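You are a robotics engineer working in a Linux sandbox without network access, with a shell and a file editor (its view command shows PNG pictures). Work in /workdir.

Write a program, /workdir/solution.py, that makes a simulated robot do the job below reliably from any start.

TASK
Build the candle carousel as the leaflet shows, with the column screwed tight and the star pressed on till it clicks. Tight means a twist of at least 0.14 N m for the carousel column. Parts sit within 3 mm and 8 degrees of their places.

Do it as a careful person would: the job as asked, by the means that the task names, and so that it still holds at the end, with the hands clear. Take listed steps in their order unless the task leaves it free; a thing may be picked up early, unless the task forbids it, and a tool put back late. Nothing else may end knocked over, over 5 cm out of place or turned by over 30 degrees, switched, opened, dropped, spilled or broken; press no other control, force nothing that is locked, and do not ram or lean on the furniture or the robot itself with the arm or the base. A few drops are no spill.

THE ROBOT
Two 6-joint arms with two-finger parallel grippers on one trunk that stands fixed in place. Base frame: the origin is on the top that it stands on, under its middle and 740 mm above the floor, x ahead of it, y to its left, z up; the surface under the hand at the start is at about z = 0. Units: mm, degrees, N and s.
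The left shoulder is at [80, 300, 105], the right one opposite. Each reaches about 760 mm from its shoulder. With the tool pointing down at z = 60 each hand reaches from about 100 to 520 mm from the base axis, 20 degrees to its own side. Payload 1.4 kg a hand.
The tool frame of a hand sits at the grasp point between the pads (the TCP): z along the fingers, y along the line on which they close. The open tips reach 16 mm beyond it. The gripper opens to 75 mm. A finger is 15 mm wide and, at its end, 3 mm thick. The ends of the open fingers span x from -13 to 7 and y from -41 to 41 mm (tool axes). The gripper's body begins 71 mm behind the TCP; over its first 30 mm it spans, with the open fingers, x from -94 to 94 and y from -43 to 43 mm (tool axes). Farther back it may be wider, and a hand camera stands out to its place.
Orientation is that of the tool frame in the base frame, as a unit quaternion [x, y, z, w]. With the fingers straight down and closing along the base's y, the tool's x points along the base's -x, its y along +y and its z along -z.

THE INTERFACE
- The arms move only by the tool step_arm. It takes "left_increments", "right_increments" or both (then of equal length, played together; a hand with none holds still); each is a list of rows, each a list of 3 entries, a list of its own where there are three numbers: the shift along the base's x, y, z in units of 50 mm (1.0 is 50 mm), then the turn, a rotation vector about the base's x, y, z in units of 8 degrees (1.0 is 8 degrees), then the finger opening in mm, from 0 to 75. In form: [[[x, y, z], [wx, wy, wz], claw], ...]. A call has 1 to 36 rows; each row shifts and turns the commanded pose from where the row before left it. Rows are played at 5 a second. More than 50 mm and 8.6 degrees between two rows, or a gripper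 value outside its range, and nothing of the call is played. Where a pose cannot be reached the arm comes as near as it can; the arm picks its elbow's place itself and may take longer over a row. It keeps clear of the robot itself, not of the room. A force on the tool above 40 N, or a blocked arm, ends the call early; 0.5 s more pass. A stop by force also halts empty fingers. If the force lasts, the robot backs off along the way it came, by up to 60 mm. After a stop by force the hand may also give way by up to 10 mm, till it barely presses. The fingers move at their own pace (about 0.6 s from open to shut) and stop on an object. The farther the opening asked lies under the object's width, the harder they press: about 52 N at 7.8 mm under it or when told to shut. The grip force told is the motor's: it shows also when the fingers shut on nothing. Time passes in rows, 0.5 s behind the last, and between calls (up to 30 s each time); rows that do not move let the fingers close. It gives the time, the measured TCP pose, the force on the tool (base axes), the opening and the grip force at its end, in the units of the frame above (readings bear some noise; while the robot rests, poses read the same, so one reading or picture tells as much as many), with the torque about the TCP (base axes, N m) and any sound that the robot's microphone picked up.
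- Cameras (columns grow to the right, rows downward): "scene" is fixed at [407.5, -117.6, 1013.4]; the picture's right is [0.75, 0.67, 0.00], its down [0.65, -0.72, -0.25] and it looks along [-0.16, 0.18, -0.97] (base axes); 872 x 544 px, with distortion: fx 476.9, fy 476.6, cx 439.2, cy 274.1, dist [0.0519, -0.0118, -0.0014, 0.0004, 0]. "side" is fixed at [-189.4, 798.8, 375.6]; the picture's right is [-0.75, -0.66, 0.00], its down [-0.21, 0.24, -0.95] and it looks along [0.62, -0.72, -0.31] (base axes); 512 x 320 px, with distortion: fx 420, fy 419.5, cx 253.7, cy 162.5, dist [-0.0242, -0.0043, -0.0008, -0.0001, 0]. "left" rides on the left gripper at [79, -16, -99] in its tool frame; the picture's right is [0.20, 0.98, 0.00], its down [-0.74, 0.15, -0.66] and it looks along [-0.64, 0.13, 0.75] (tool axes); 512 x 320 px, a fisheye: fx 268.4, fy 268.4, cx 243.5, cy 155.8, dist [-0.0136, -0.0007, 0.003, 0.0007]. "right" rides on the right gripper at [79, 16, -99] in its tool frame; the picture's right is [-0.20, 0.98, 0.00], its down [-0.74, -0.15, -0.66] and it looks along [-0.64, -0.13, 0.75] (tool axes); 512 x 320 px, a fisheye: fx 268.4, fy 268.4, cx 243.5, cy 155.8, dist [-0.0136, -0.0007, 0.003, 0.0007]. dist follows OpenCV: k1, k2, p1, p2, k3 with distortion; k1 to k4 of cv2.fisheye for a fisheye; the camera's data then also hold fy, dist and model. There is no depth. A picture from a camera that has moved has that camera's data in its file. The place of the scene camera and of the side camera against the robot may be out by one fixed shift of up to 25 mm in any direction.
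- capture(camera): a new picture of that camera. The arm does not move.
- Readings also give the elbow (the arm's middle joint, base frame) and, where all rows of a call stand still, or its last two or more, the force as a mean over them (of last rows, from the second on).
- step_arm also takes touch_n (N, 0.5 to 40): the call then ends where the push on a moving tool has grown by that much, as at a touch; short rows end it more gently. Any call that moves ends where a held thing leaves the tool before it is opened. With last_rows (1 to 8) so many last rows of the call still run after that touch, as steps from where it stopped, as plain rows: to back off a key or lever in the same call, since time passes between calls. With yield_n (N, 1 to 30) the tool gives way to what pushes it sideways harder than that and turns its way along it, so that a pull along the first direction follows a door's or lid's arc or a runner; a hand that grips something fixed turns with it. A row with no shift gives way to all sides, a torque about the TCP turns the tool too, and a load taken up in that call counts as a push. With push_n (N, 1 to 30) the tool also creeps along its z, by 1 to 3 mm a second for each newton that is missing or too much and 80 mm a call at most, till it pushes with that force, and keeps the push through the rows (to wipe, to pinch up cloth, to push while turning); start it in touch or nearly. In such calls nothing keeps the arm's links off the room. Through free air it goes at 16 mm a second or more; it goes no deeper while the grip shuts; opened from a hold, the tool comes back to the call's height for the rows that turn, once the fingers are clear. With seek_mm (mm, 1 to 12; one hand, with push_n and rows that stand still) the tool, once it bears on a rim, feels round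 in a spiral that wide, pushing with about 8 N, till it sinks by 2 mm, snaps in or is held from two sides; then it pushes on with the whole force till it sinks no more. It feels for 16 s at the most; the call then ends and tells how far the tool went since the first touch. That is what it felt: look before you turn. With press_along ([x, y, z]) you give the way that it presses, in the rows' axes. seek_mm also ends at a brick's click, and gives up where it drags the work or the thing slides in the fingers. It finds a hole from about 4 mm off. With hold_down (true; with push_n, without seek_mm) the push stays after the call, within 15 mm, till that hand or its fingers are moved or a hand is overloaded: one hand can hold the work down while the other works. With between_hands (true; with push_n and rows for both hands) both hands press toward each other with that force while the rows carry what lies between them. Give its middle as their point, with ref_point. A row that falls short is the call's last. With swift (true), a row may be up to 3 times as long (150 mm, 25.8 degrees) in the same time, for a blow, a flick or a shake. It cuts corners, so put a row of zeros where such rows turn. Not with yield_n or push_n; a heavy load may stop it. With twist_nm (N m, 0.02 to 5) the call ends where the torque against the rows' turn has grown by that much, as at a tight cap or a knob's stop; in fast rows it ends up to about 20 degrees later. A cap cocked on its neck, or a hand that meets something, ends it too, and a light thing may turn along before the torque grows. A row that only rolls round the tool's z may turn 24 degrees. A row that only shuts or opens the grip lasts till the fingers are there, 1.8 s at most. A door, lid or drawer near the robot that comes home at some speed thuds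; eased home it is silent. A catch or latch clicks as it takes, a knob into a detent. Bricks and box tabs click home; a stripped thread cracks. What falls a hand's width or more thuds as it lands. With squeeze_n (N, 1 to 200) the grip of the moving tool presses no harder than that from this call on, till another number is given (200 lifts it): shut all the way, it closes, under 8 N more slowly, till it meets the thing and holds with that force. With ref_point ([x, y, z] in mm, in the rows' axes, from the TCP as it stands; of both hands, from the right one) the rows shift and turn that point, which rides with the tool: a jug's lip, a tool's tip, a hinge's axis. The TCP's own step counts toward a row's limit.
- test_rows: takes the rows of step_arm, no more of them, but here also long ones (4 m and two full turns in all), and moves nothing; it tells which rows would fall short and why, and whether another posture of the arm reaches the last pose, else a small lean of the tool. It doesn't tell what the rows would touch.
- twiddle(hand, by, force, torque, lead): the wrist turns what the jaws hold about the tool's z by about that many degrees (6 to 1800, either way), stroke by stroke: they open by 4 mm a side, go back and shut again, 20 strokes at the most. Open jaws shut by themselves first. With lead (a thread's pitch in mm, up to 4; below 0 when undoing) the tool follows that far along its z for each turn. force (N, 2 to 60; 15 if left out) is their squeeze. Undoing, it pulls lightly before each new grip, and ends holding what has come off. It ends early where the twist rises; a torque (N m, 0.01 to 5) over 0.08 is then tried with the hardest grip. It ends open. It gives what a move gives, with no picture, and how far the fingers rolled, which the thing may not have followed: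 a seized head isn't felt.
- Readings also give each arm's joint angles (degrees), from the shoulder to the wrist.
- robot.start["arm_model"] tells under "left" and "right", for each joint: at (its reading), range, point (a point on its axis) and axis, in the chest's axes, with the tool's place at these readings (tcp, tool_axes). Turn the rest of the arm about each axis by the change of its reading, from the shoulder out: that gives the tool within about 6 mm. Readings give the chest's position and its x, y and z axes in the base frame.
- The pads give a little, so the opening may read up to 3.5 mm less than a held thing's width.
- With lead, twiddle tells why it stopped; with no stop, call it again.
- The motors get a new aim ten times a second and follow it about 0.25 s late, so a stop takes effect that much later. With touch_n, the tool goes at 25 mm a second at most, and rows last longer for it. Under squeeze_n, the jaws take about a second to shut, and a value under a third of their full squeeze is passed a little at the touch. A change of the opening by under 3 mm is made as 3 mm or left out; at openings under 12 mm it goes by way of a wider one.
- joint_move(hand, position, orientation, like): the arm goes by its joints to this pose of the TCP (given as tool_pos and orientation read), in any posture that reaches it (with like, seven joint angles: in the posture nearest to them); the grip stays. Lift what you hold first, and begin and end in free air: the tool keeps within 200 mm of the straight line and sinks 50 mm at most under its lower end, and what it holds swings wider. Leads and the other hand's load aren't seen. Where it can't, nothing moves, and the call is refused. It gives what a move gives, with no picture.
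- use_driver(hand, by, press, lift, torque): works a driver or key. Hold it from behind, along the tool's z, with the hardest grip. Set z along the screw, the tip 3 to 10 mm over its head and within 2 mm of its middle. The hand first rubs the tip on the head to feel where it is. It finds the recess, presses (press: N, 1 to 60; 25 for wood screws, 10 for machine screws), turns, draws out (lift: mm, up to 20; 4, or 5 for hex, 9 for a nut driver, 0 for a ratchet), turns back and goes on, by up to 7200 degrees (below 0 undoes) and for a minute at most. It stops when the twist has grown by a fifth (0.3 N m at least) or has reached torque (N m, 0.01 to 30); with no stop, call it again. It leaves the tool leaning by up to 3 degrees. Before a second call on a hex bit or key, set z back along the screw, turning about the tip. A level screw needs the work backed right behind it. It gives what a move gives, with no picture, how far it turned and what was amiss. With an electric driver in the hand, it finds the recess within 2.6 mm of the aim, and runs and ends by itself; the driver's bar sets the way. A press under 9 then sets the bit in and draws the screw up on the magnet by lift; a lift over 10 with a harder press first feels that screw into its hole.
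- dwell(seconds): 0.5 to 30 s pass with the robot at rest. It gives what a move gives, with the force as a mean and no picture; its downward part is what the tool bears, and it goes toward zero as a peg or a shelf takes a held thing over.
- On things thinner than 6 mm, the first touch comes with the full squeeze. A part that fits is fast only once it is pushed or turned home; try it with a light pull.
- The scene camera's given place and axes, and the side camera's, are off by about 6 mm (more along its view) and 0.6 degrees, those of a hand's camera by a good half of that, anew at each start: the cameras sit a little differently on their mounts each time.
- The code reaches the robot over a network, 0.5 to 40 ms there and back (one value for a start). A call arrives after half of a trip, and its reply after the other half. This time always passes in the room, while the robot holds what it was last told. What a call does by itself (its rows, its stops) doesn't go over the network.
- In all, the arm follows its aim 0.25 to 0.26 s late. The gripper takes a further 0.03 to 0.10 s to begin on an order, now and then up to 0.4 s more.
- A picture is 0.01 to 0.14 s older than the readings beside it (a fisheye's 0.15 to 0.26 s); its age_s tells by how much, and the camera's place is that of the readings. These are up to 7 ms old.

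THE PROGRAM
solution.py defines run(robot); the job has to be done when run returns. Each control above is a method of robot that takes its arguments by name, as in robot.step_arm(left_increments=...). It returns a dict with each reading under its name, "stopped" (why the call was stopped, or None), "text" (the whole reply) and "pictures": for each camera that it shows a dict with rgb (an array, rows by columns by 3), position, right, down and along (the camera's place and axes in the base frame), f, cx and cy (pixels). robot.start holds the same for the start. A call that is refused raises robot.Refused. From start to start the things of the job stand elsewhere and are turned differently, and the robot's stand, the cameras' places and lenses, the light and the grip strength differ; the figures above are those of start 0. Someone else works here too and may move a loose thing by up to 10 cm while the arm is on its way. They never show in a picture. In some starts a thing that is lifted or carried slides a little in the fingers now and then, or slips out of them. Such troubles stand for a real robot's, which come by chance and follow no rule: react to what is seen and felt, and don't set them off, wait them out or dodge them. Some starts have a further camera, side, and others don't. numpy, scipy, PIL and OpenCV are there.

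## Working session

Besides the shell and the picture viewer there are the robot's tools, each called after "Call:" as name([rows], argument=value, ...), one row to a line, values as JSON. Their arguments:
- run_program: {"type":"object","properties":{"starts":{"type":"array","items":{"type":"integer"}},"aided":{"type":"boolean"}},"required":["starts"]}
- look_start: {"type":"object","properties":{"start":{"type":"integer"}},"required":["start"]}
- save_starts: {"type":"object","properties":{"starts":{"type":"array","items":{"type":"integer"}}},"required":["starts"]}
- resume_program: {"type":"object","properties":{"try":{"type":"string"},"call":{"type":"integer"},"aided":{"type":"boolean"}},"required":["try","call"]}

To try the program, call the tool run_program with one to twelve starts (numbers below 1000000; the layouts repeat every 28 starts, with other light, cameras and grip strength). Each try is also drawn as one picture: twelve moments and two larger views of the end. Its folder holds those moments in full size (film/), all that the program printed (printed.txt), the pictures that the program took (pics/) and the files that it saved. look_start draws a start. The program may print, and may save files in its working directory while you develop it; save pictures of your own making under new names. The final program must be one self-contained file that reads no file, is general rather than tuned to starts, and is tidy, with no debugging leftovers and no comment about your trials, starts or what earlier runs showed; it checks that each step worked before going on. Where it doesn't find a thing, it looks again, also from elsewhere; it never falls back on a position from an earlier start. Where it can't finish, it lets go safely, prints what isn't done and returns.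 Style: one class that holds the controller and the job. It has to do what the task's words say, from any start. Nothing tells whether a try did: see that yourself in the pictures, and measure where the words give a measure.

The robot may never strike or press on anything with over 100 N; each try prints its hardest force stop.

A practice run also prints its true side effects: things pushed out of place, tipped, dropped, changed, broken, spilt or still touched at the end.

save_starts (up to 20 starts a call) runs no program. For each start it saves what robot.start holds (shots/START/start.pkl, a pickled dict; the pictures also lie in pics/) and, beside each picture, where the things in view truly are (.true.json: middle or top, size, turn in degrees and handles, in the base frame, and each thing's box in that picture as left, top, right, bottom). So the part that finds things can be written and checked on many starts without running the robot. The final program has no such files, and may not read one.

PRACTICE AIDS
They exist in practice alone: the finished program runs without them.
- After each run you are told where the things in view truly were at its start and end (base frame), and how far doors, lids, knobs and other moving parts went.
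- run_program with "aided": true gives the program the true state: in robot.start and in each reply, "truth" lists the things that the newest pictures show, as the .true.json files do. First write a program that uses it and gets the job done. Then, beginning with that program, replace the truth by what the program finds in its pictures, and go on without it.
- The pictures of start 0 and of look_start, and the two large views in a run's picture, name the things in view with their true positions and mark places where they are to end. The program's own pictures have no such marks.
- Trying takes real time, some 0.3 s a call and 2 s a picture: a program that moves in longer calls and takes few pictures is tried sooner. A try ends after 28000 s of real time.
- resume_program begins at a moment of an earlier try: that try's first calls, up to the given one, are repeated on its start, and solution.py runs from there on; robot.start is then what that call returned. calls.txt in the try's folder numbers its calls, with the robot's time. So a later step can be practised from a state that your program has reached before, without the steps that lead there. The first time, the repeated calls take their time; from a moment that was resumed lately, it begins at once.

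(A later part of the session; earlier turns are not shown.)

```bash
cd /workdir; cat src/e_find.py
```

```text
    # ------------------------------------------------------------ finding things

    def calibrate_eye(self, hand):
        """Finds how a camera sits on its hand from the edges of the fingers."""
        for opening in (28, 75):
            self.grip(hand, opening)
            view = self.view(hand.eye)
            shifts = grid(*[np.arange(-10, 10.1, 1.0)] * 3, [0], [0], [0])
            ratings = self.scan(view, hand, self.pose(hand), shifts) - 2e-4 * norm(shifts) ** 2
            start = np.zeros(len(self.covariance))
            start[hand.eye.slots[:3]] = -shifts[ratings.argmax(), :3] @ self.pose(hand)[:3, :3]
            fit = self.refine([view], [hand], start, 3.0, 8)
            if fit.scores[hand.name] > 0.3:
                self.accept(fit)

    def beyond_mat(self, points):
        """How far points lie outside the mat's outline."""
        return (abs(carry(inv(self.pose(self.mat)), points)[..., :2]) - (400, 150)).max(-1)

    def leeway(self, thing, T=None):
        """How freely a thing can be raised and tilted where it is: most on the mat's edge or on another thing."""
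        T, body = self.pose(thing) if T is None else T, thing.kind.body
        if thing.parent:
            return np.array([1, 2, 2])
        if thing in (self.mat, self.leaflet):
            return np.array([0.02, 0.02, 0.02])
        skin = carry(T, body.skin)
        if thing.attempts > 1 and any(np.isfinite(
                cKDTree(carry(self.pose(other), other.kind.body.skin)[:, :2]).query(skin[:, :2], distance_upper_bound=3)[0]).any()
                for other in self.things if other not in (thing, self.mat) and not other.parent and not other.lost):
            return np.array([5, 10, 10])
        beyond = self.beyond_mat(skin)
        if beyond.min() < 6 and beyond.max() > -6 and self.beyond_mat(carry(T, body.middle)) > -14:
            return np.array([3, 14, 14])
        return np.array([0.3, 0.5, 0.5] if T[2, 2] > 0.9 else [1, 5, 5])

    def lay(self, thing, T, doubt=8):
        """Takes a thing as lying free, somewhere about a pose."""
        self.attach(thing, None, T)
        self.loosen(thing, (doubt, doubt, *self.leeway(thing), 12), carry(T, thing.kind.body.middle), afresh=True)

    def look(self, hands, *wanted, search=()):
        """Looks at some things and finds them again if they have shifted; fails if one isn't there.

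        search: things that are likely to have shifted.
        """
        views = [self.view(hand.eye) for hand in hands]
        for thing in search:
            self.recover(views, thing, 4)
        for thing in self.observe(views, *wanted):
            if not self.recover(views, thing):
                thing.lost = True
                raise RuntimeError(f"the {thing.name} is not where it was")

    def recover(self, views, thing, doubt=12):
        """Looks for a thing close to its believed pose: slid in the fingers, turned on its seat or shifted."""
        covariance = self.covariance.copy()
        if thing.parent in self.hands:
            self.loosen(thing, (3, 0.3, 3, 1, 6, 3), PAD)
            fit = self.regain(views, thing, (6, 1, 6, 1, 12, 5), carry(inv(thing.local), PAD), self.pose(thing.parent)[:3, :3])
        elif thing is self.column and thing.parent:
            return self.recover(views, self.dish, doubt) and not self.observe(views, thing)
        elif thing.parent:
            self.loosen(thing, (doubt / 12, doubt / 12, doubt / 12, 3, 3, 8))
            fit = self.regain(views, thing, (doubt / 4, doubt / 4, doubt / 4, 4, 4, doubt + 2), 10 * UP)
        else:
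            self.loosen(thing, (4, 4, *self.leeway(thing) / 3, 3))
            fit = self.regain(views, thing, (doubt, doubt, *self.leeway(thing), 8), thing.kind.body.middle)
        if fit.scores[thing.name] < (CLEAR - 0.02 if thing is self.dish else FAINT) or fit.counts[thing.name] < 30:
            self.covariance = covariance
            return False
        self.accept(fit)
        return True

    def cover(self, view, thing, points, radius=None):
        """The pixels within the outline of some points of a thing, or within a radius of any of them."""
        local, mask = carry(inv(self.pose(view.eye)) @ self.pose(thing), points), np.zeros(view.open.shape, np.uint8)
        local = local[local[:, 2] > 0.3 * norm(local)]
        pixels = project(view.picture, local).round().astype(np.int32)
        if radius:
            for pixel, distance in zip(pixels.tolist(), norm(local)):
                cv2.circle(mask, pixel, int(radius * view.picture["f"] / distance), 1, -1)
        elif len(pixels):
            cv2.fillConvexPoly(mask, cv2.convexHull(pixels), 1)
        return cv2.dilate(mask, np.ones((5, 5))) > 0

    def colours(self, view, thing):
        """Which pixels have which paint; those that another known thing covers tell nothing.

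        A part that has been handled may have fallen into the dish, where brass shows only by its shading.
        """
        colours, known = paints(view.picture["rgb"]), ~view.open
        for other in self.things:
            if other.lost or self.mat in (thing, other) or self.rides_on(other, thing):
                continue
            skin = other.kind.body.skin
            if other is self.dish and thing.attempts > 1:
                shaded = np.clip(cv2.GaussianBlur(edge_maps(view.image).max(0), (0, 0), 2) * 5 - 0.5, 0, 1)
                colours["brass"] = np.where(self.cover(view, other, skin), shaded, colours["brass"])
                if thing.kind.paint == "brass":
                    known |= self.cover(view, other, skin[(skin[:, 2] > 8.15) | (norm(skin) > 75)], 3)
            else:
                known |= self.cover(view, other, skin)
        return {name: np.where(known, 0.4, paint) for name, paint in colours.items()}

    def probes(self, thing, rest):
        """Points just inside a resting thing and what rides on it, and just round it: colour, points and weight."""
        dice, body = np.random.default_rng(0), thing.kind.body
        count, riders = int(np.clip(body.radius, 40, 200)), [other for other in self.things if self.rides_on(other, thing)]
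        skin = carry(rest, body.skin)
        walls, halo = ConvexHull(skin[:, :2]).equations, dice.choice(skin, count)
        gaps = dice.uniform(3, 3 + body.radius / 4, (count, 1))
        halo[:, :2] *= ((gaps - walls[:, 2]) / np.maximum(halo[:, :2] @ walls[:, :2].T, 1e-6)).min(1, keepdims=True)
        probes = [(thing.kind.paint, halo, -0.5)]
        for rider in riders:
            body = rider.kind.body
            points = dice.choice(body.skin[:: 1] if rider is not self.column else body.skin[body.skin[:, 2] < 100], count)
            points += unit(body.middle - points) * dice.uniform(1, 1 + body.radius / 8, (count, 1))
            probes.append((rider.kind.paint, carry(rest @ inv(self.pose(thing)) @ self.pose(rider), points), 1 / len(riders)))
        return probes

    def patches(self, view, thing):
        """The poses on the table at which a thing fills its colour best, with ratings."""
        kind, camera, colours = thing.kind, inv(self.pose(view.eye)), self.colours(view, thing)
        coloured = cv2.dilate(colours[kind.paint], np.ones((5, 5))) > 0.45
        step, turns = max(kind.body.radius / 25, 3), np.arange(0, 360, 15 if kind.period == 15 else 7.5)
        spots = grid(np.arange(100, 680, step), np.arange(-680, 681, step), [0])
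        in_dish = norm(spots - self.pose(self.dish)[:3, 3]) < 80
        spots[:, 2] = 7.5 if thing is self.mat else 8 * (self.beyond_mat(spots) < 0) + 8 * (in_dish & (thing is not self.dish))
        if thing is self.leaflet:
            spots, turns = spots[self.beyond_mat(spots) > 50], turns[abs(turns - 270) < 50]
        elif thing is not self.mat and view.eye is not self.scene:
            spots = spots[norm(carry(camera, spots)) < 560]
        found = []
        for tilt in kind.rests:
            rest = turn(tilt, (1, 0, 0)) @ frame(-kind.body.middle)
            rest[2, 3] -= carry(rest, kind.body.skin)[:, 2].min()
            middles, probes = carry(camera, spots + carry(rest, kind.body.middle)), self.probes(thing, rest)
            likely = spots[(sample(coloured, project(view.picture, middles), False) | (kind.body.radius > 200)) & (middles[:, 2] > 0)]
            poses, ratings = [], []
            for T in turn(turns[turns < (360 if tilt else kind.period)]):
                rating = -0.15 * (tilt != kind.rests[0] and thing.attempts < 2)
                if view.eye is not self.scene and kind.hold:
                    rating -= np.maximum(norm(carry(camera, likely)) - 350, 0) / 700
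                for paint, points, weight in probes:
                    local = likely[:, None] @ camera[:3, :3].T + carry(camera @ T, points)
                    rating += weight * sample(colours[paint], project(view.picture, local.astype(np.float32)), 0.4).mean(1)
                poses.append(frame(likely) @ T @ rest)
                ratings.append(rating)
            poses, ratings = np.concatenate(poses), np.concatenate(ratings)
            marks = carry(poses, kind.body.middle + np.diag((0, 0, 20))[1:]).reshape(-1, 6)
            found += [(ratings[i], poses[i]) for i in peaks(ratings, marks, 30, max(3 * step, 18)) if ratings[i] > 0.2]
        return found

    def sightings(self, view, thing):
        """The few patches of a thing's colour whose edges look most like it."""
        screens, reach = self.screens(view, np.zeros(len(self.covariance))), max(thing.kind.body.radius / 15, 3)
        changes = np.random.default_rng(0).normal(size=(4000, 6)) * (reach, reach, 1, 3, 3, 4)
        return sorted(self.patches(view, thing), key=lambda patch: -patch[0] - 1.5 * self.scan(
            view, thing, patch[1], changes, carry(patch[1], thing.kind.body.middle), screens).max())[:5]

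    def hunt(self, view, thing):
        """Searches a picture for a thing anywhere on the table; tells whether it is there."""
        before, finds = (thing.parent, thing.local, self.covariance.copy()), []
        last = carry(self.pose(thing), thing.kind.body.middle)
        for rating, T in self.sightings(view, thing):
            self.lay(thing, T, 40)
            reach = max(thing.kind.body.radius / 15, 3)
            fit = self.regain([view], thing, (reach, reach, *self.leeway(thing), 5), thing.kind.body.middle)
            score = fit.scores[thing.name] + 0.12 * (norm(carry(T, thing.kind.body.middle) - last) < 25)
            if score > (CLEAR if view.eye is self.scene else 0.57) and fit.counts[thing.name] > min(thing.kind.body.radius, 70):
                finds.append((rating + 1.5 * score, T, fit))
        thing.parent, thing.local, self.covariance = before
        sure, T, fit = max(finds, key=lambda find: find[0], default=(0, None, None))
        if sure < (FAR_RATINGS.get(thing.name, 1.4) if view.eye is self.scene else 1.4):
            return False
        self.lay(thing, T, 40)
        self.accept(fit)
        thing.lost = False
        return True

    def shadow(self, picture, hand, q):
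        """How far each pixel of the scene picture lies from an arm at some angles."""
        centres, radii = self.balls(hand, q)
        local, free = carry(inv(self.pose(self.scene)), centres), np.ones(picture["rgb"].shape[:2], np.uint8)
        for pixel, radius in zip(project(picture, local), (radii + 10) * picture["f"] / local[:, 2]):
            cv2.circle(free, pixel.round().astype(int).tolist(), int(radius), 0, -1)
        return np.minimum(cv2.distanceTransform(free, cv2.DIST_L2, 3), 25)

    def overview(self):
        """The scene camera's view, merged from pictures with the arms folded out of its way."""
        picture = dict(self.robot.start["pictures"]["scene"])
        table = project(picture, carry(inv(self.pose(self.scene)), grid(range(120, 560, 20), range(-540, 541, 20), [10])))
        free = np.zeros(picture["rgb"].shape[:2], np.float32)
        for _ in range(3):
            for hand in self.hands:
                folds = [self.folded(hand, outward) + lean * np.array([0, 1, 0, -1, 0, 0])
                         for outward, lean in ((15, 0), (-25, 0), (55, 0), (60, 30), (100, 30))]
                self.travel(hand, max(folds, key=lambda q: sample(np.maximum(free, self.shadow(picture, hand, q)), table, 0).sum()))
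            rgb = self.robot.capture(camera="scene")["pictures"]["scene"]["rgb"]
            now = np.minimum(*[self.shadow(picture, hand, hand.q) for hand in self.hands])
            share = cv2.GaussianBlur(np.float32((now > free) | (free == 0)), (0, 0), 2)[..., None]
            picture["rgb"], free = np.uint8(picture["rgb"] * (1 - share) + rgb * share), np.maximum(free, now)
            if sample(free, table, 25).min() > 10:
                break
        view = self.view(self.scene, picture)
        view.open = free > 0
        return view

    def glance(self, hand, target):
        """Turns a hand's camera toward a point, staying above all that may stand on the table."""
        bearing = angle(hand.arm.axes[0], np.array([1.0, 0, 0]), target - hand.arm.points[0])
        self.stand_off(hand, np.array([np.clip(bearing, -70, 70), -25, 100, 86, 90, 0]))

    def haunts(self, thing):
        """Places to look for a thing: where it was, where the scene camera sees its like, and all over."""
        last = carry(self.pose(thing), thing.kind.body.middle)
        for _ in range(2 * (last[2] > -100)):
            yield carry(self.pose(thing), thing.kind.body.middle)
        view = self.overview()
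        if self.hunt(view, thing):
            thing.lost = True
            yield from [carry(self.pose(thing), thing.kind.body.middle)] * 2
        yield from [carry(T, thing.kind.body.middle) for _, T in self.sightings(view, thing)][:3]
        yield from sorted(grid((200, 400), range(-480, 481, 160), [20]), key=lambda place: norm(place - last))

    def find(self, thing, high=False):
        """Gets a good look at a thing with a free hand's camera, wherever it has gone."""
        for attempt, target in enumerate(self.haunts(thing)):
            hand = min((hand for hand in self.hands if not hand.held),
                       key=lambda hand: abs(norm(target - hand.arm.points[0]) - 300 - 150 * (attempt % 2)))
            self.park(self.other(hand))
            if high or not self.watch(hand, target, (230, 180, 290, 360), (45, 57, 33, 22), without=[thing]):
                self.glance(hand, target)
            views, fixed = [self.view(hand.eye)], thing.parent or not thing.kind.hold
            amiss = self.observe(views, thing if fixed else self.mat)
            if fixed and (not amiss or self.recover(views, thing, 25)):
                thing.lost = False
                return
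            if thing.parent and attempt == 0:
                self.find(thing.parent)
            elif self.hunt(views[0], thing):
                return
        thing.lost = True
        raise RuntimeError(f"the {thing.name} can't be found")

    def align(self, hand):
        """Learns roughly where an arm truly points, from a first glance at the dish."""
        self.park(self.other(hand))
        self.glance(hand, self.pose(self.dish)[:3, 3])
        views = [self.view(hand.eye)]
        self.loosen(self.dish, (4, 4, *self.leeway(self.dish) / 3, 3))
        fit = self.regain(views, self.dish, (12, 12, 6, 3, 3, 3), (inv(self.pose(self.dish)) @ self.pose(hand.eye))[:3, 3])
        if fit.scores[self.dish.name] > CLEAR:
            self.accept(fit)
            self.observe(views, self.dish)

    def calibrate_arm(self, hand):
        """Learns an arm's errors by looking at the dish from several sides."""
        self.park(self.other(hand))
        for distance, elevation, bearing in ((300, 45, 0), (230, 55, 60), (210, 25, -30), (210, 30, 30)):
            centre = self.pose(self.dish)[:3, 3]
            sight = rot(UP * (bearing + 90)) @ (centre - hand.arm.points[0])
            if self.watch(hand, centre, (distance, distance + 40), (elevation, elevation - 12), sight, without=[self.dish]):
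                views = [self.view(hand.eye)]
                if self.observe(views, self.dish) and not self.recover(views, self.dish):
                    self.find(self.dish)

    def survey(self):
        """Raises the arms, finds everything on the table and ties the cameras and the arms to it.

        If a thing is missing, the small brass parts get a close look, as one may have been taken for another.
        """
        for hand in self.hands:
            self.follow(hand, hand.q + np.outer(np.linspace(0.25, 1, 4), (0, -18, 0, 0, 0, 0)))
            self.park(hand)
            self.calibrate_eye(hand)
        view = self.overview()
        for thing in self.things:
            if thing.parent is None:
                self.hunt(view, thing)
        for thing in (self.mat, self.dish):
            if thing.lost:
                self.find(thing, high=True)
        for hand in self.hands:
            self.align(hand)
        if self.leaflet.lost:
            with suppress(RuntimeError):
                self.find(self.leaflet, high=True)
        self.find(self.column, high=True)
        for hand in self.hands:
            self.calibrate_arm(hand)
        missing = [thing for thing in self.things if thing.lost and thing is not self.leaflet]
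        doubtful = [thing for thing in (self.wheel, self.yoke, self.star) if missing and not thing.lost]
        for thing in doubtful + missing:
            with suppress(RuntimeError):
                self.find(thing)
```

```bash
cd /workdir; cat src/d_move.py
```

```text
    # ------------------------------------------------------------ room to move

    def angles(self, hand, T):
        """The joint readings at which the hand is truly at T."""
        offset, sag, play = hand.errors
        q = inverse(hand.arm, inv(hand.parent.local) @ T @ inv(hand.local)) - offset - play
        return q - sag * loads(hand.arm, q)

    def balls(self, hand, q, opening=None, load=None):
        """Balls that cover the arm, the hand and its load (a thing and its pose in the hand).

        The fingers' heels are covered also where they are once the fingers have shut on a part.
        """
        opening = hand.gap if opening is None else opening
        offset, sag, _ = hand.errors
        tool, points, axes = forward(hand.arm, q + offset + sag * loads(hand.arm, q))
        finger = np.vstack([FINGER_BALLS, FINGER_BALLS[-8:] - (0, 9, 0, 0)]) + (0, opening / 2, 0, 0)
        own = [finger, finger * (1, -1, 1, 1), PALM_BALLS, CAMERA_BALLS * (1, -hand.sign, 1, 1)]
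        if load is not None:
            skin = carry(load[1], load[0].kind.body.skin)
            own.append(np.c_[skin, np.ones(len(skin))][::len(skin) // 40 + 1])
        own = np.vstack(own)
        links = [points[..., a, :] + t * (points[..., a + 1, :] - points[..., a, :])
                 for a, t in [(0, 0), *product((1, 2), (0, 0.2, 0.4, 0.6, 0.8)), (3, 0), (3, 1)]]
        centres = np.concatenate([carry(tool @ hand.local, own[:, :3]), np.stack(links, -2)], -2)
        return carry(hand.parent.local, centres), np.r_[own[:, 3], np.full(len(links), 43.0)]

    def other(self, hand):
        return self.right if hand is self.left else self.left

    def load(self, hand):
        return hand.held and (hand.held, hand.held.local)

    def surroundings(self, hand, without=(), other_at=None):
        """What a hand has to keep clear of: the things, the mast and the other arm at some angles."""
        skins = [carry(self.pose(thing), thing.kind.body.skin) for thing in self.things
                 if thing.parent not in self.hands and thing is not self.mat and thing not in without]
        other = self.other(hand)
        centres, radii = self.balls(other, np.atleast_2d(other.q if other_at is None else other_at), 75, self.load(other))
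        kept = (radii > 11) | (np.arange(len(radii)) % 8 == 0)
        robot = np.c_[centres[:, kept].reshape(-1, 3), np.tile(radii[kept], len(centres))]
        return Record(tree=cKDTree(np.vstack(skins)), robot=robot, margin=9 if self.troubles else 18,
                      mat=inv(self.pose(self.mat)))

    @staticmethod
    def room(around, centres, radii):
        """The distance of each ball from the things and the robot, and from the table or the mat."""
        things = around.tree.query(centres, distance_upper_bound=85)[0]
        mast = norm(centres[..., :2]) - 55
        flat = centres.reshape(-1, 3)
        squares = np.sum(flat ** 2, 1)[:, None] - 2 * flat @ around.robot[:, :3].T + np.sum(around.robot[:, :3] ** 2, 1)
        robot = (np.sqrt(abs(squares)) - around.robot[:, 3]).min(1).reshape(things.shape) - around.margin
        beyond = abs(carry(around.mat, centres) - (0, 0, 4)) - (400, 150, 4)
        ground = np.minimum(centres[..., 2], norm(np.maximum(beyond, 0)) + np.minimum(beyond.max(-1), 0))
        return np.minimum(np.minimum(things, robot), mast) - radii, ground - radii

    def clearance(self, hand, q, around, opening=None, load=None, low=False):
        """The least room round the arm at some angles. With low, the fingers may all but touch the table."""
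        centres, radii = self.balls(hand, q, opening, load)
        things, ground = self.room(around, centres[:, :-13], radii[:-13])
        elbow = self.room(around, centres[:, -10:], radii[-10:])[0]
        own = norm(centres[:, :-13, None] - centres[:, None, -13:-8]).min(2) - radii[:-13] - 55
        ground = ground * np.where(low & (radii[:-13] < 10), 4, 1)
        return np.min([things.min(1), ground.min(1), elbow.min(1), own.min(1)], 0)

    @staticmethod
    def slack(hand, q):
        """How far the joints are from their limits, and from postures that the arm could not take.

        The wrist bends down less far when it is also bent to a side.
        """
        limits = np.minimum(q - hand.arm.limits[0], hand.arm.limits[1] - q).min(-1)
        wrist = 93 - np.minimum(abs(q[..., 4] - 90) / 5, 7) - q[..., 3] - hand.errors[0, 3]
        return np.min([limits, wrist] + [abs(q - posture).max(-1) - 6 for posture in hand.refused], 0)

    def strain(self, hand, poses, around, opening=None, load=None, low=False, wish=14.0, spare=4.0):
        """The cost of each row of tool poses: infinite if one is out of reach or touches something."""
        q = self.angles(hand, poses)
        slack = self.slack(hand, q).min(-1)
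        costs, fit = np.full(slack.shape, np.inf), slack > spare
        if fit.any():
            room = self.clearance(hand, q[fit].reshape(-1, 6), around, opening, load, low).reshape(fit.sum(), -1).min(1)
            wrist = np.sum(((q[fit][:, 0, 4:] - (90, 0)) / (45, 130)) ** 2, 1)
            costs[fit] = np.where(room > spare * 0.6, np.maximum(1 - room / wish, 0) ** 2 * 6 + 8 / slack[fit] + wrist, np.inf)
        return costs

    def varied(self, costs):
        """Costs with some chance in them after a trouble, so that the next attempt goes another way."""
        return costs + self.dice.uniform(0, min(len(self.troubles), 3), costs.shape)

    def way(self, hand, a, b, step):
        """Angles from a to b, so close that no part of the hand goes more than a step between them."""
        moved = norm(np.diff(self.balls(hand, np.linspace(a, b, 4))[0], axis=0)).sum(0).max()
        return np.linspace(a, b, int(max(moved / step, abs(b - a).max() / 6)) + 2)

    def waypoints(self, hand, ends):
        """Joint angles worth passing: drawn back or lifted from either end, folded up, and strewn between."""
        dice = np.random.default_rng(0)
        lift, back = grid((0, 35, 80, 140), (0, 45, 100))[1:].T
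        drawn = frame(np.outer(lift, UP)) @ forward(hand.arm, ends)[0][:, None] @ frame(-np.outer(back, UP))
        folded = np.c_[np.linspace(*ends[:, 0], 3), np.tile(self.folded(hand)[1:], (3, 1))]
        between = ends[0] + dice.uniform(-0.5, 1.5, (130, 1)).clip(0, 1) * (ends[1] - ends[0])
        strewn = between + dice.uniform(0.2, 1.2, (130, 1)) * dice.normal((0, -22, -4, 6, 0, 0), (14, 20, 16, 18, 6, 10), (130, 6))
        points = np.vstack([inverse(hand.arm, drawn).reshape(-1, 6), folded, strewn])
        return points[self.slack(hand, points) > 4]

    def route(self, hand, goal):
        """Corners of a free way in joint space from where the hand is to a goal, if there is one."""
        around, load, ends = self.surroundings(hand), self.load(hand), np.array([hand.q, goal])
        tight, tips = self.clearance(hand, ends, around, load=load), forward(hand.arm, ends)[0][:, :3, 3]

        def clear(q, margin):
            away = norm(forward(hand.arm, q)[0][:, None, :3, 3] - tips)
            return self.clearance(hand, q, around, load=load) > np.minimum((tight - 2 + margin / 150 * away).min(1), margin)

        points = self.waypoints(hand, ends)
        for margin in (22, 10):
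            nodes = np.vstack([ends, points[clear(points, margin)]])
            lengths, passed = norm((nodes[:, None] - nodes) * (6, 6, 5, 3, 2, 1)) + 25, set()
            for _ in range(150):
                before, path = dijkstra(lengths, indices=1, return_predecessors=True)[1], [0]
                while path[-1] > 1 or len(path) == 1:
                    path.append(before[path[-1]])
                if path[-1] < 0:
                    break
                for a, b in zip(path, path[1:]):
                    if (a, b) not in passed and not all(
                            clear(self.way(hand, nodes[a], nodes[b], step), margin).all() for step in (60, 10)):
                        lengths[a, b] = lengths[b, a] = np.inf
                        lengths[[node for node in (a, b) if node > 1]] += 30
                        break
                    passed.add((a, b))
                else:
                    return nodes[path]
        return None

    # ------------------------------------------------------------ moving

    def play(self, hand, commands, **options):
        """Sends commanded joint angles as rows; returns why it stopped, if it did."""
        rows = []
        for T in forward(hand.arm, np.clip(commands, *hand.arm.limits + [[0.5], [-0.5]]))[0]:
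            shift, spin = T[:3, 3] - hand.aim[:3, 3], rotvec(T[:3, :3] @ hand.aim[:3, :3].T)
            count = int(max(norm(shift) / 48, norm(spin) / 8.4)) + 1
            rows += [[(shift / count / 50).tolist(), (spin / count / 8).tolist(), float(hand.opening)]] * count
            hand.aim = T
        for first in range(0, len(rows), 36):
            reply = self.read(self.robot.step_arm(**{hand.side + "_increments": rows[first:first + 36]}, **options))
            self.clicks += len(re.findall("heard.*(click|snap)", reply["text"]))
            if reply["stopped"] or any("out of reach" in key for key in reply):
                hand.aim = forward(hand.arm, hand.q)[0]
                return reply["stopped"] or "out of reach"
        return None

    def follow(self, hand, path, extra=0.0, free=True, **options):
        """Takes the joints along a path, leading each by its sag and friction, and then lets the lead go.

        After a long move the arm is given time to stop swinging.
        """
        start, path = hand.q, np.array([hand.q, *path])
        if abs(np.diff(path, axis=0)).max() > 25:
            raise RuntimeError(f"out of the {hand.name}'s reach")
        offset, sag, friction = hand.lag.T
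        rests = path - offset - sag * loads(hand.arm, path)
        heading, commands = np.zeros(6), []
        for step, rest in zip(np.diff(path, axis=0), rests[1:]):
            heading = np.where(abs(step) > 0.01, np.sign(step), heading)
            if not commands:
                commands.append(rests[0] + heading * friction * 0.8)
            commands.append(rest + heading * (friction + extra))
        stopped = self.play(hand, commands + [commands[-1], rests[-1]], **options)
        if free and not stopped and abs(path[-1] - start).max() > 12:
            self.read(self.robot.dwell(seconds=0.5))
        miss = hand.q - path[-1]
        if stopped == "out of reach" and abs(miss).max() > 1.5:
            hand.refused += [hand.q, path[-1]]
        if free and (stopped not in (None, "out of reach") or abs(miss).max() > 4):
            raise RuntimeError(f"the {hand.name} was held up: {stopped}")
        if free and not stopped:
            self.learn_lag(hand, path[-1] - start, heading, miss - heading * extra)
        return stopped

    @staticmethod
    def learn_lag(hand, moved, heading, miss):
        """Updates each joint's offset, sag and friction from how far it came to rest off its aim."""
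        hand.lag_doubt[:, 0, 0] += min(0.008 * norm(moved), 0.3) ** 2 + 0.05 ** 2
        hand.lag_doubt[:, 2, 2] += min(0.002 * norm(moved), 0.05) ** 2
        H = np.c_[np.ones(6), hand.loads, -heading]
        PH = np.einsum("jab,jb->ja", hand.lag_doubt, H)
        gain = PH / (np.sum(PH * H, 1) + SCATTER ** 2)[:, None] * (abs(moved) > 0.3)[:, None]
        hand.lag += gain * miss.clip(-1.2, 1.2)[:, None]
        hand.lag_doubt -= gain[:, :, None] * PH[:, None]
        hand.lag[:, 0] += 0.4 * miss * (heading == 0)
        bias = hand.lag[:, 0] + hand.lag[:, 1] * hand.loads
        hand.lag[:, 0] += bias.clip(-1.8, 1.8) - bias
        hand.lag[:, 2] = hand.lag[:, 2].clip(0.1, 1.5)

    def travel(self, hand, goal):
        """Goes round everything to some joint angles."""
        if abs(goal - hand.q).max() < 1.5:
            return
        corners, path = self.route(hand, goal), []
        if corners is None:
            raise RuntimeError(f"no free way for the {hand.name}")
        for a, b in zip(corners, corners[1:]):
            path += list(a + np.outer(eased(len(self.way(hand, a, b, 32))), b - a))
        self.follow(hand, path)

    def slide(self, hand, T, step=8.0, **options):
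        """Takes the hand straight to a pose."""
        start = self.pose(hand)
        change = np.r_[T[:3, 3] - start[:3, 3], rotvec(T[:3, :3] @ start[:3, :3].T)]
        count = int(max(norm(change[:3]) / step, norm(change[3:]) / 5)) + 2
        path = self.angles(hand, np.array([nudge(start, change * t) for t in np.linspace(0, 1, count + 1)[1:]]))
        if self.slack(hand, path[-1]) < 0:
            raise RuntimeError(f"out of the {hand.name}'s reach")
        return self.follow(hand, path, **options)

    def trim(self, hand, goal, point, weights, tries=8):
        """Steps single joints till the weighted error of a point in the hand is under 1 in every row.

        A joint moves in jumps and sticks again a little off its aim, so as few are moved as will do.
        Returns whether it had to move.
        """
        extra, choices = np.zeros(6), grid(*[(0, 1)] * 6)[1:]
        for attempt in range(tries):
            J = weights @ jacobian(hand.arm, hand.q, carry(forward(hand.arm, hand.q)[0], point))
            error = J @ (goal - hand.q)
            if abs(error).max() < 1:
                return attempt > 0
            used = J * choices[:, None]
            across = np.swapaxes(used, 1, 2)
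            steps = np.linalg.solve(across @ used + 0.05 * np.eye(6), (across @ error)[..., None])[..., 0]
            steps = np.sign(steps) * np.maximum(abs(steps), 0.32) * choices
            costs = np.sum((error - steps @ J.T) ** 2, 1) + 0.4 * choices @ np.sum((J * SCATTER) ** 2, 0)
            if abs(error[:3]).max() < 1 and costs.min() > error @ error:
                return attempt > 0
            step, before = steps[costs.argmin()], hand.q
            self.follow(hand, before + np.outer((1 / 2, 1), step), extra)
            extra = np.where((step != 0) & ((hand.q - before) * np.sign(step) < 0.1), extra + 0.12, 0)
        if abs(J @ (goal - hand.q)).max() > 2.2:
            hand.refused.append(goal)
            raise RuntimeError(f"something is in the way of the {hand.name}")
        return True

    def press(self, hand, point, forces, done):
        """Bears straight down at a point of the hand with one force after another, till a test is passed.

        Each joint is led by as much as it gives under its share, so that the hand keeps its attitude.
        """
        offset, sag, friction = hand.lag.T
        rest = hand.q - offset - sag * hand.loads
        levers = jacobian(hand.arm, hand.q, carry(forward(hand.arm, hand.q)[0], point))[2] / RAD / 1000
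        for force in forces:
            lead = -levers * force / STIFFNESS
            if done() or self.play(hand, [rest + lead + np.clip(lead, -friction, friction) / 2] * 2):
                return

    def grip(self, hand, opening, **options):
        hand.opening = opening
        rows = [[[0, 0, 0], [0, 0, 0], float(opening)]] * (1 if opening else 4)
        self.read(self.robot.step_arm(**{hand.side + "_increments": rows}, **options))

    def stand_off(self, hand, goal):
        """Goes to some joint angles in free air; empty fingers then open wide, out of the camera's way."""
        self.travel(hand, goal)
        if not hand.held and hand.opening < 75:
            self.grip(hand, 75)

    @staticmethod
    def folded(hand, outward=15):
        return np.array([outward * hand.sign * np.sign(hand.arm.axes[0, 2]), -42, 100, 70, 90, 0])

    def park(self, hand, outward=15):
        """Folds an arm up and turns it away from the work."""
        self.stand_off(hand, self.folded(hand, outward))

    def watch(self, hand, target, distances, elevations, across=None, worker_at=None, without=()):
        """Brings a hand's camera to a place with a free view of a point, if so wished across a direction.

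        Tells whether there is such a place.
        """
        towards = target - hand.arm.points[0]
        bearing = np.arctan2(towards[1], towards[0]) / RAD
        distance, elevation, azimuth = grid(distances, elevations, bearing + np.arange(-75, 76, 15)).T
        sights = (turn(azimuth) @ turn(elevation, (0, 1, 0)))[:, :3, 0]
        poses = pointing(azimuth - 8 * hand.sign, 60 - elevation)
        poses[:, :3, 3] = target - distance[:, None] * sights - poses[:, :3, :3] @ hand.eye.local[:3, 3]
        costs = self.strain(hand, poses[:, None], self.surroundings(hand, other_at=worker_at), 75, wish=35)
        around = self.surroundings(hand, without, worker_at)
        around.robot, around.margin = around.robot[around.robot[:, 3] > 11], 0
        rays = target - sights[:, None] * np.arange(25, 200, 8)[:, None]
        costs += np.maximum(12 - self.room(around, rays, 0)[0].min(1), 0) / 2
        costs += abs(distance - distances[0]) / 50 + abs(elevation - elevations[0]) / 25
        if across is not None:
            costs += 6 * (unit(sights[:, :2]) @ unit(across[:2])) ** 2
        for index in np.argsort(self.varied(costs))[:min(np.isfinite(costs).sum(), 12):3]:
            goal = self.angles(hand, poses[index])
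            if self.route(hand, goal) is not None:
                self.stand_off(hand, goal)
                return True
        return False
```

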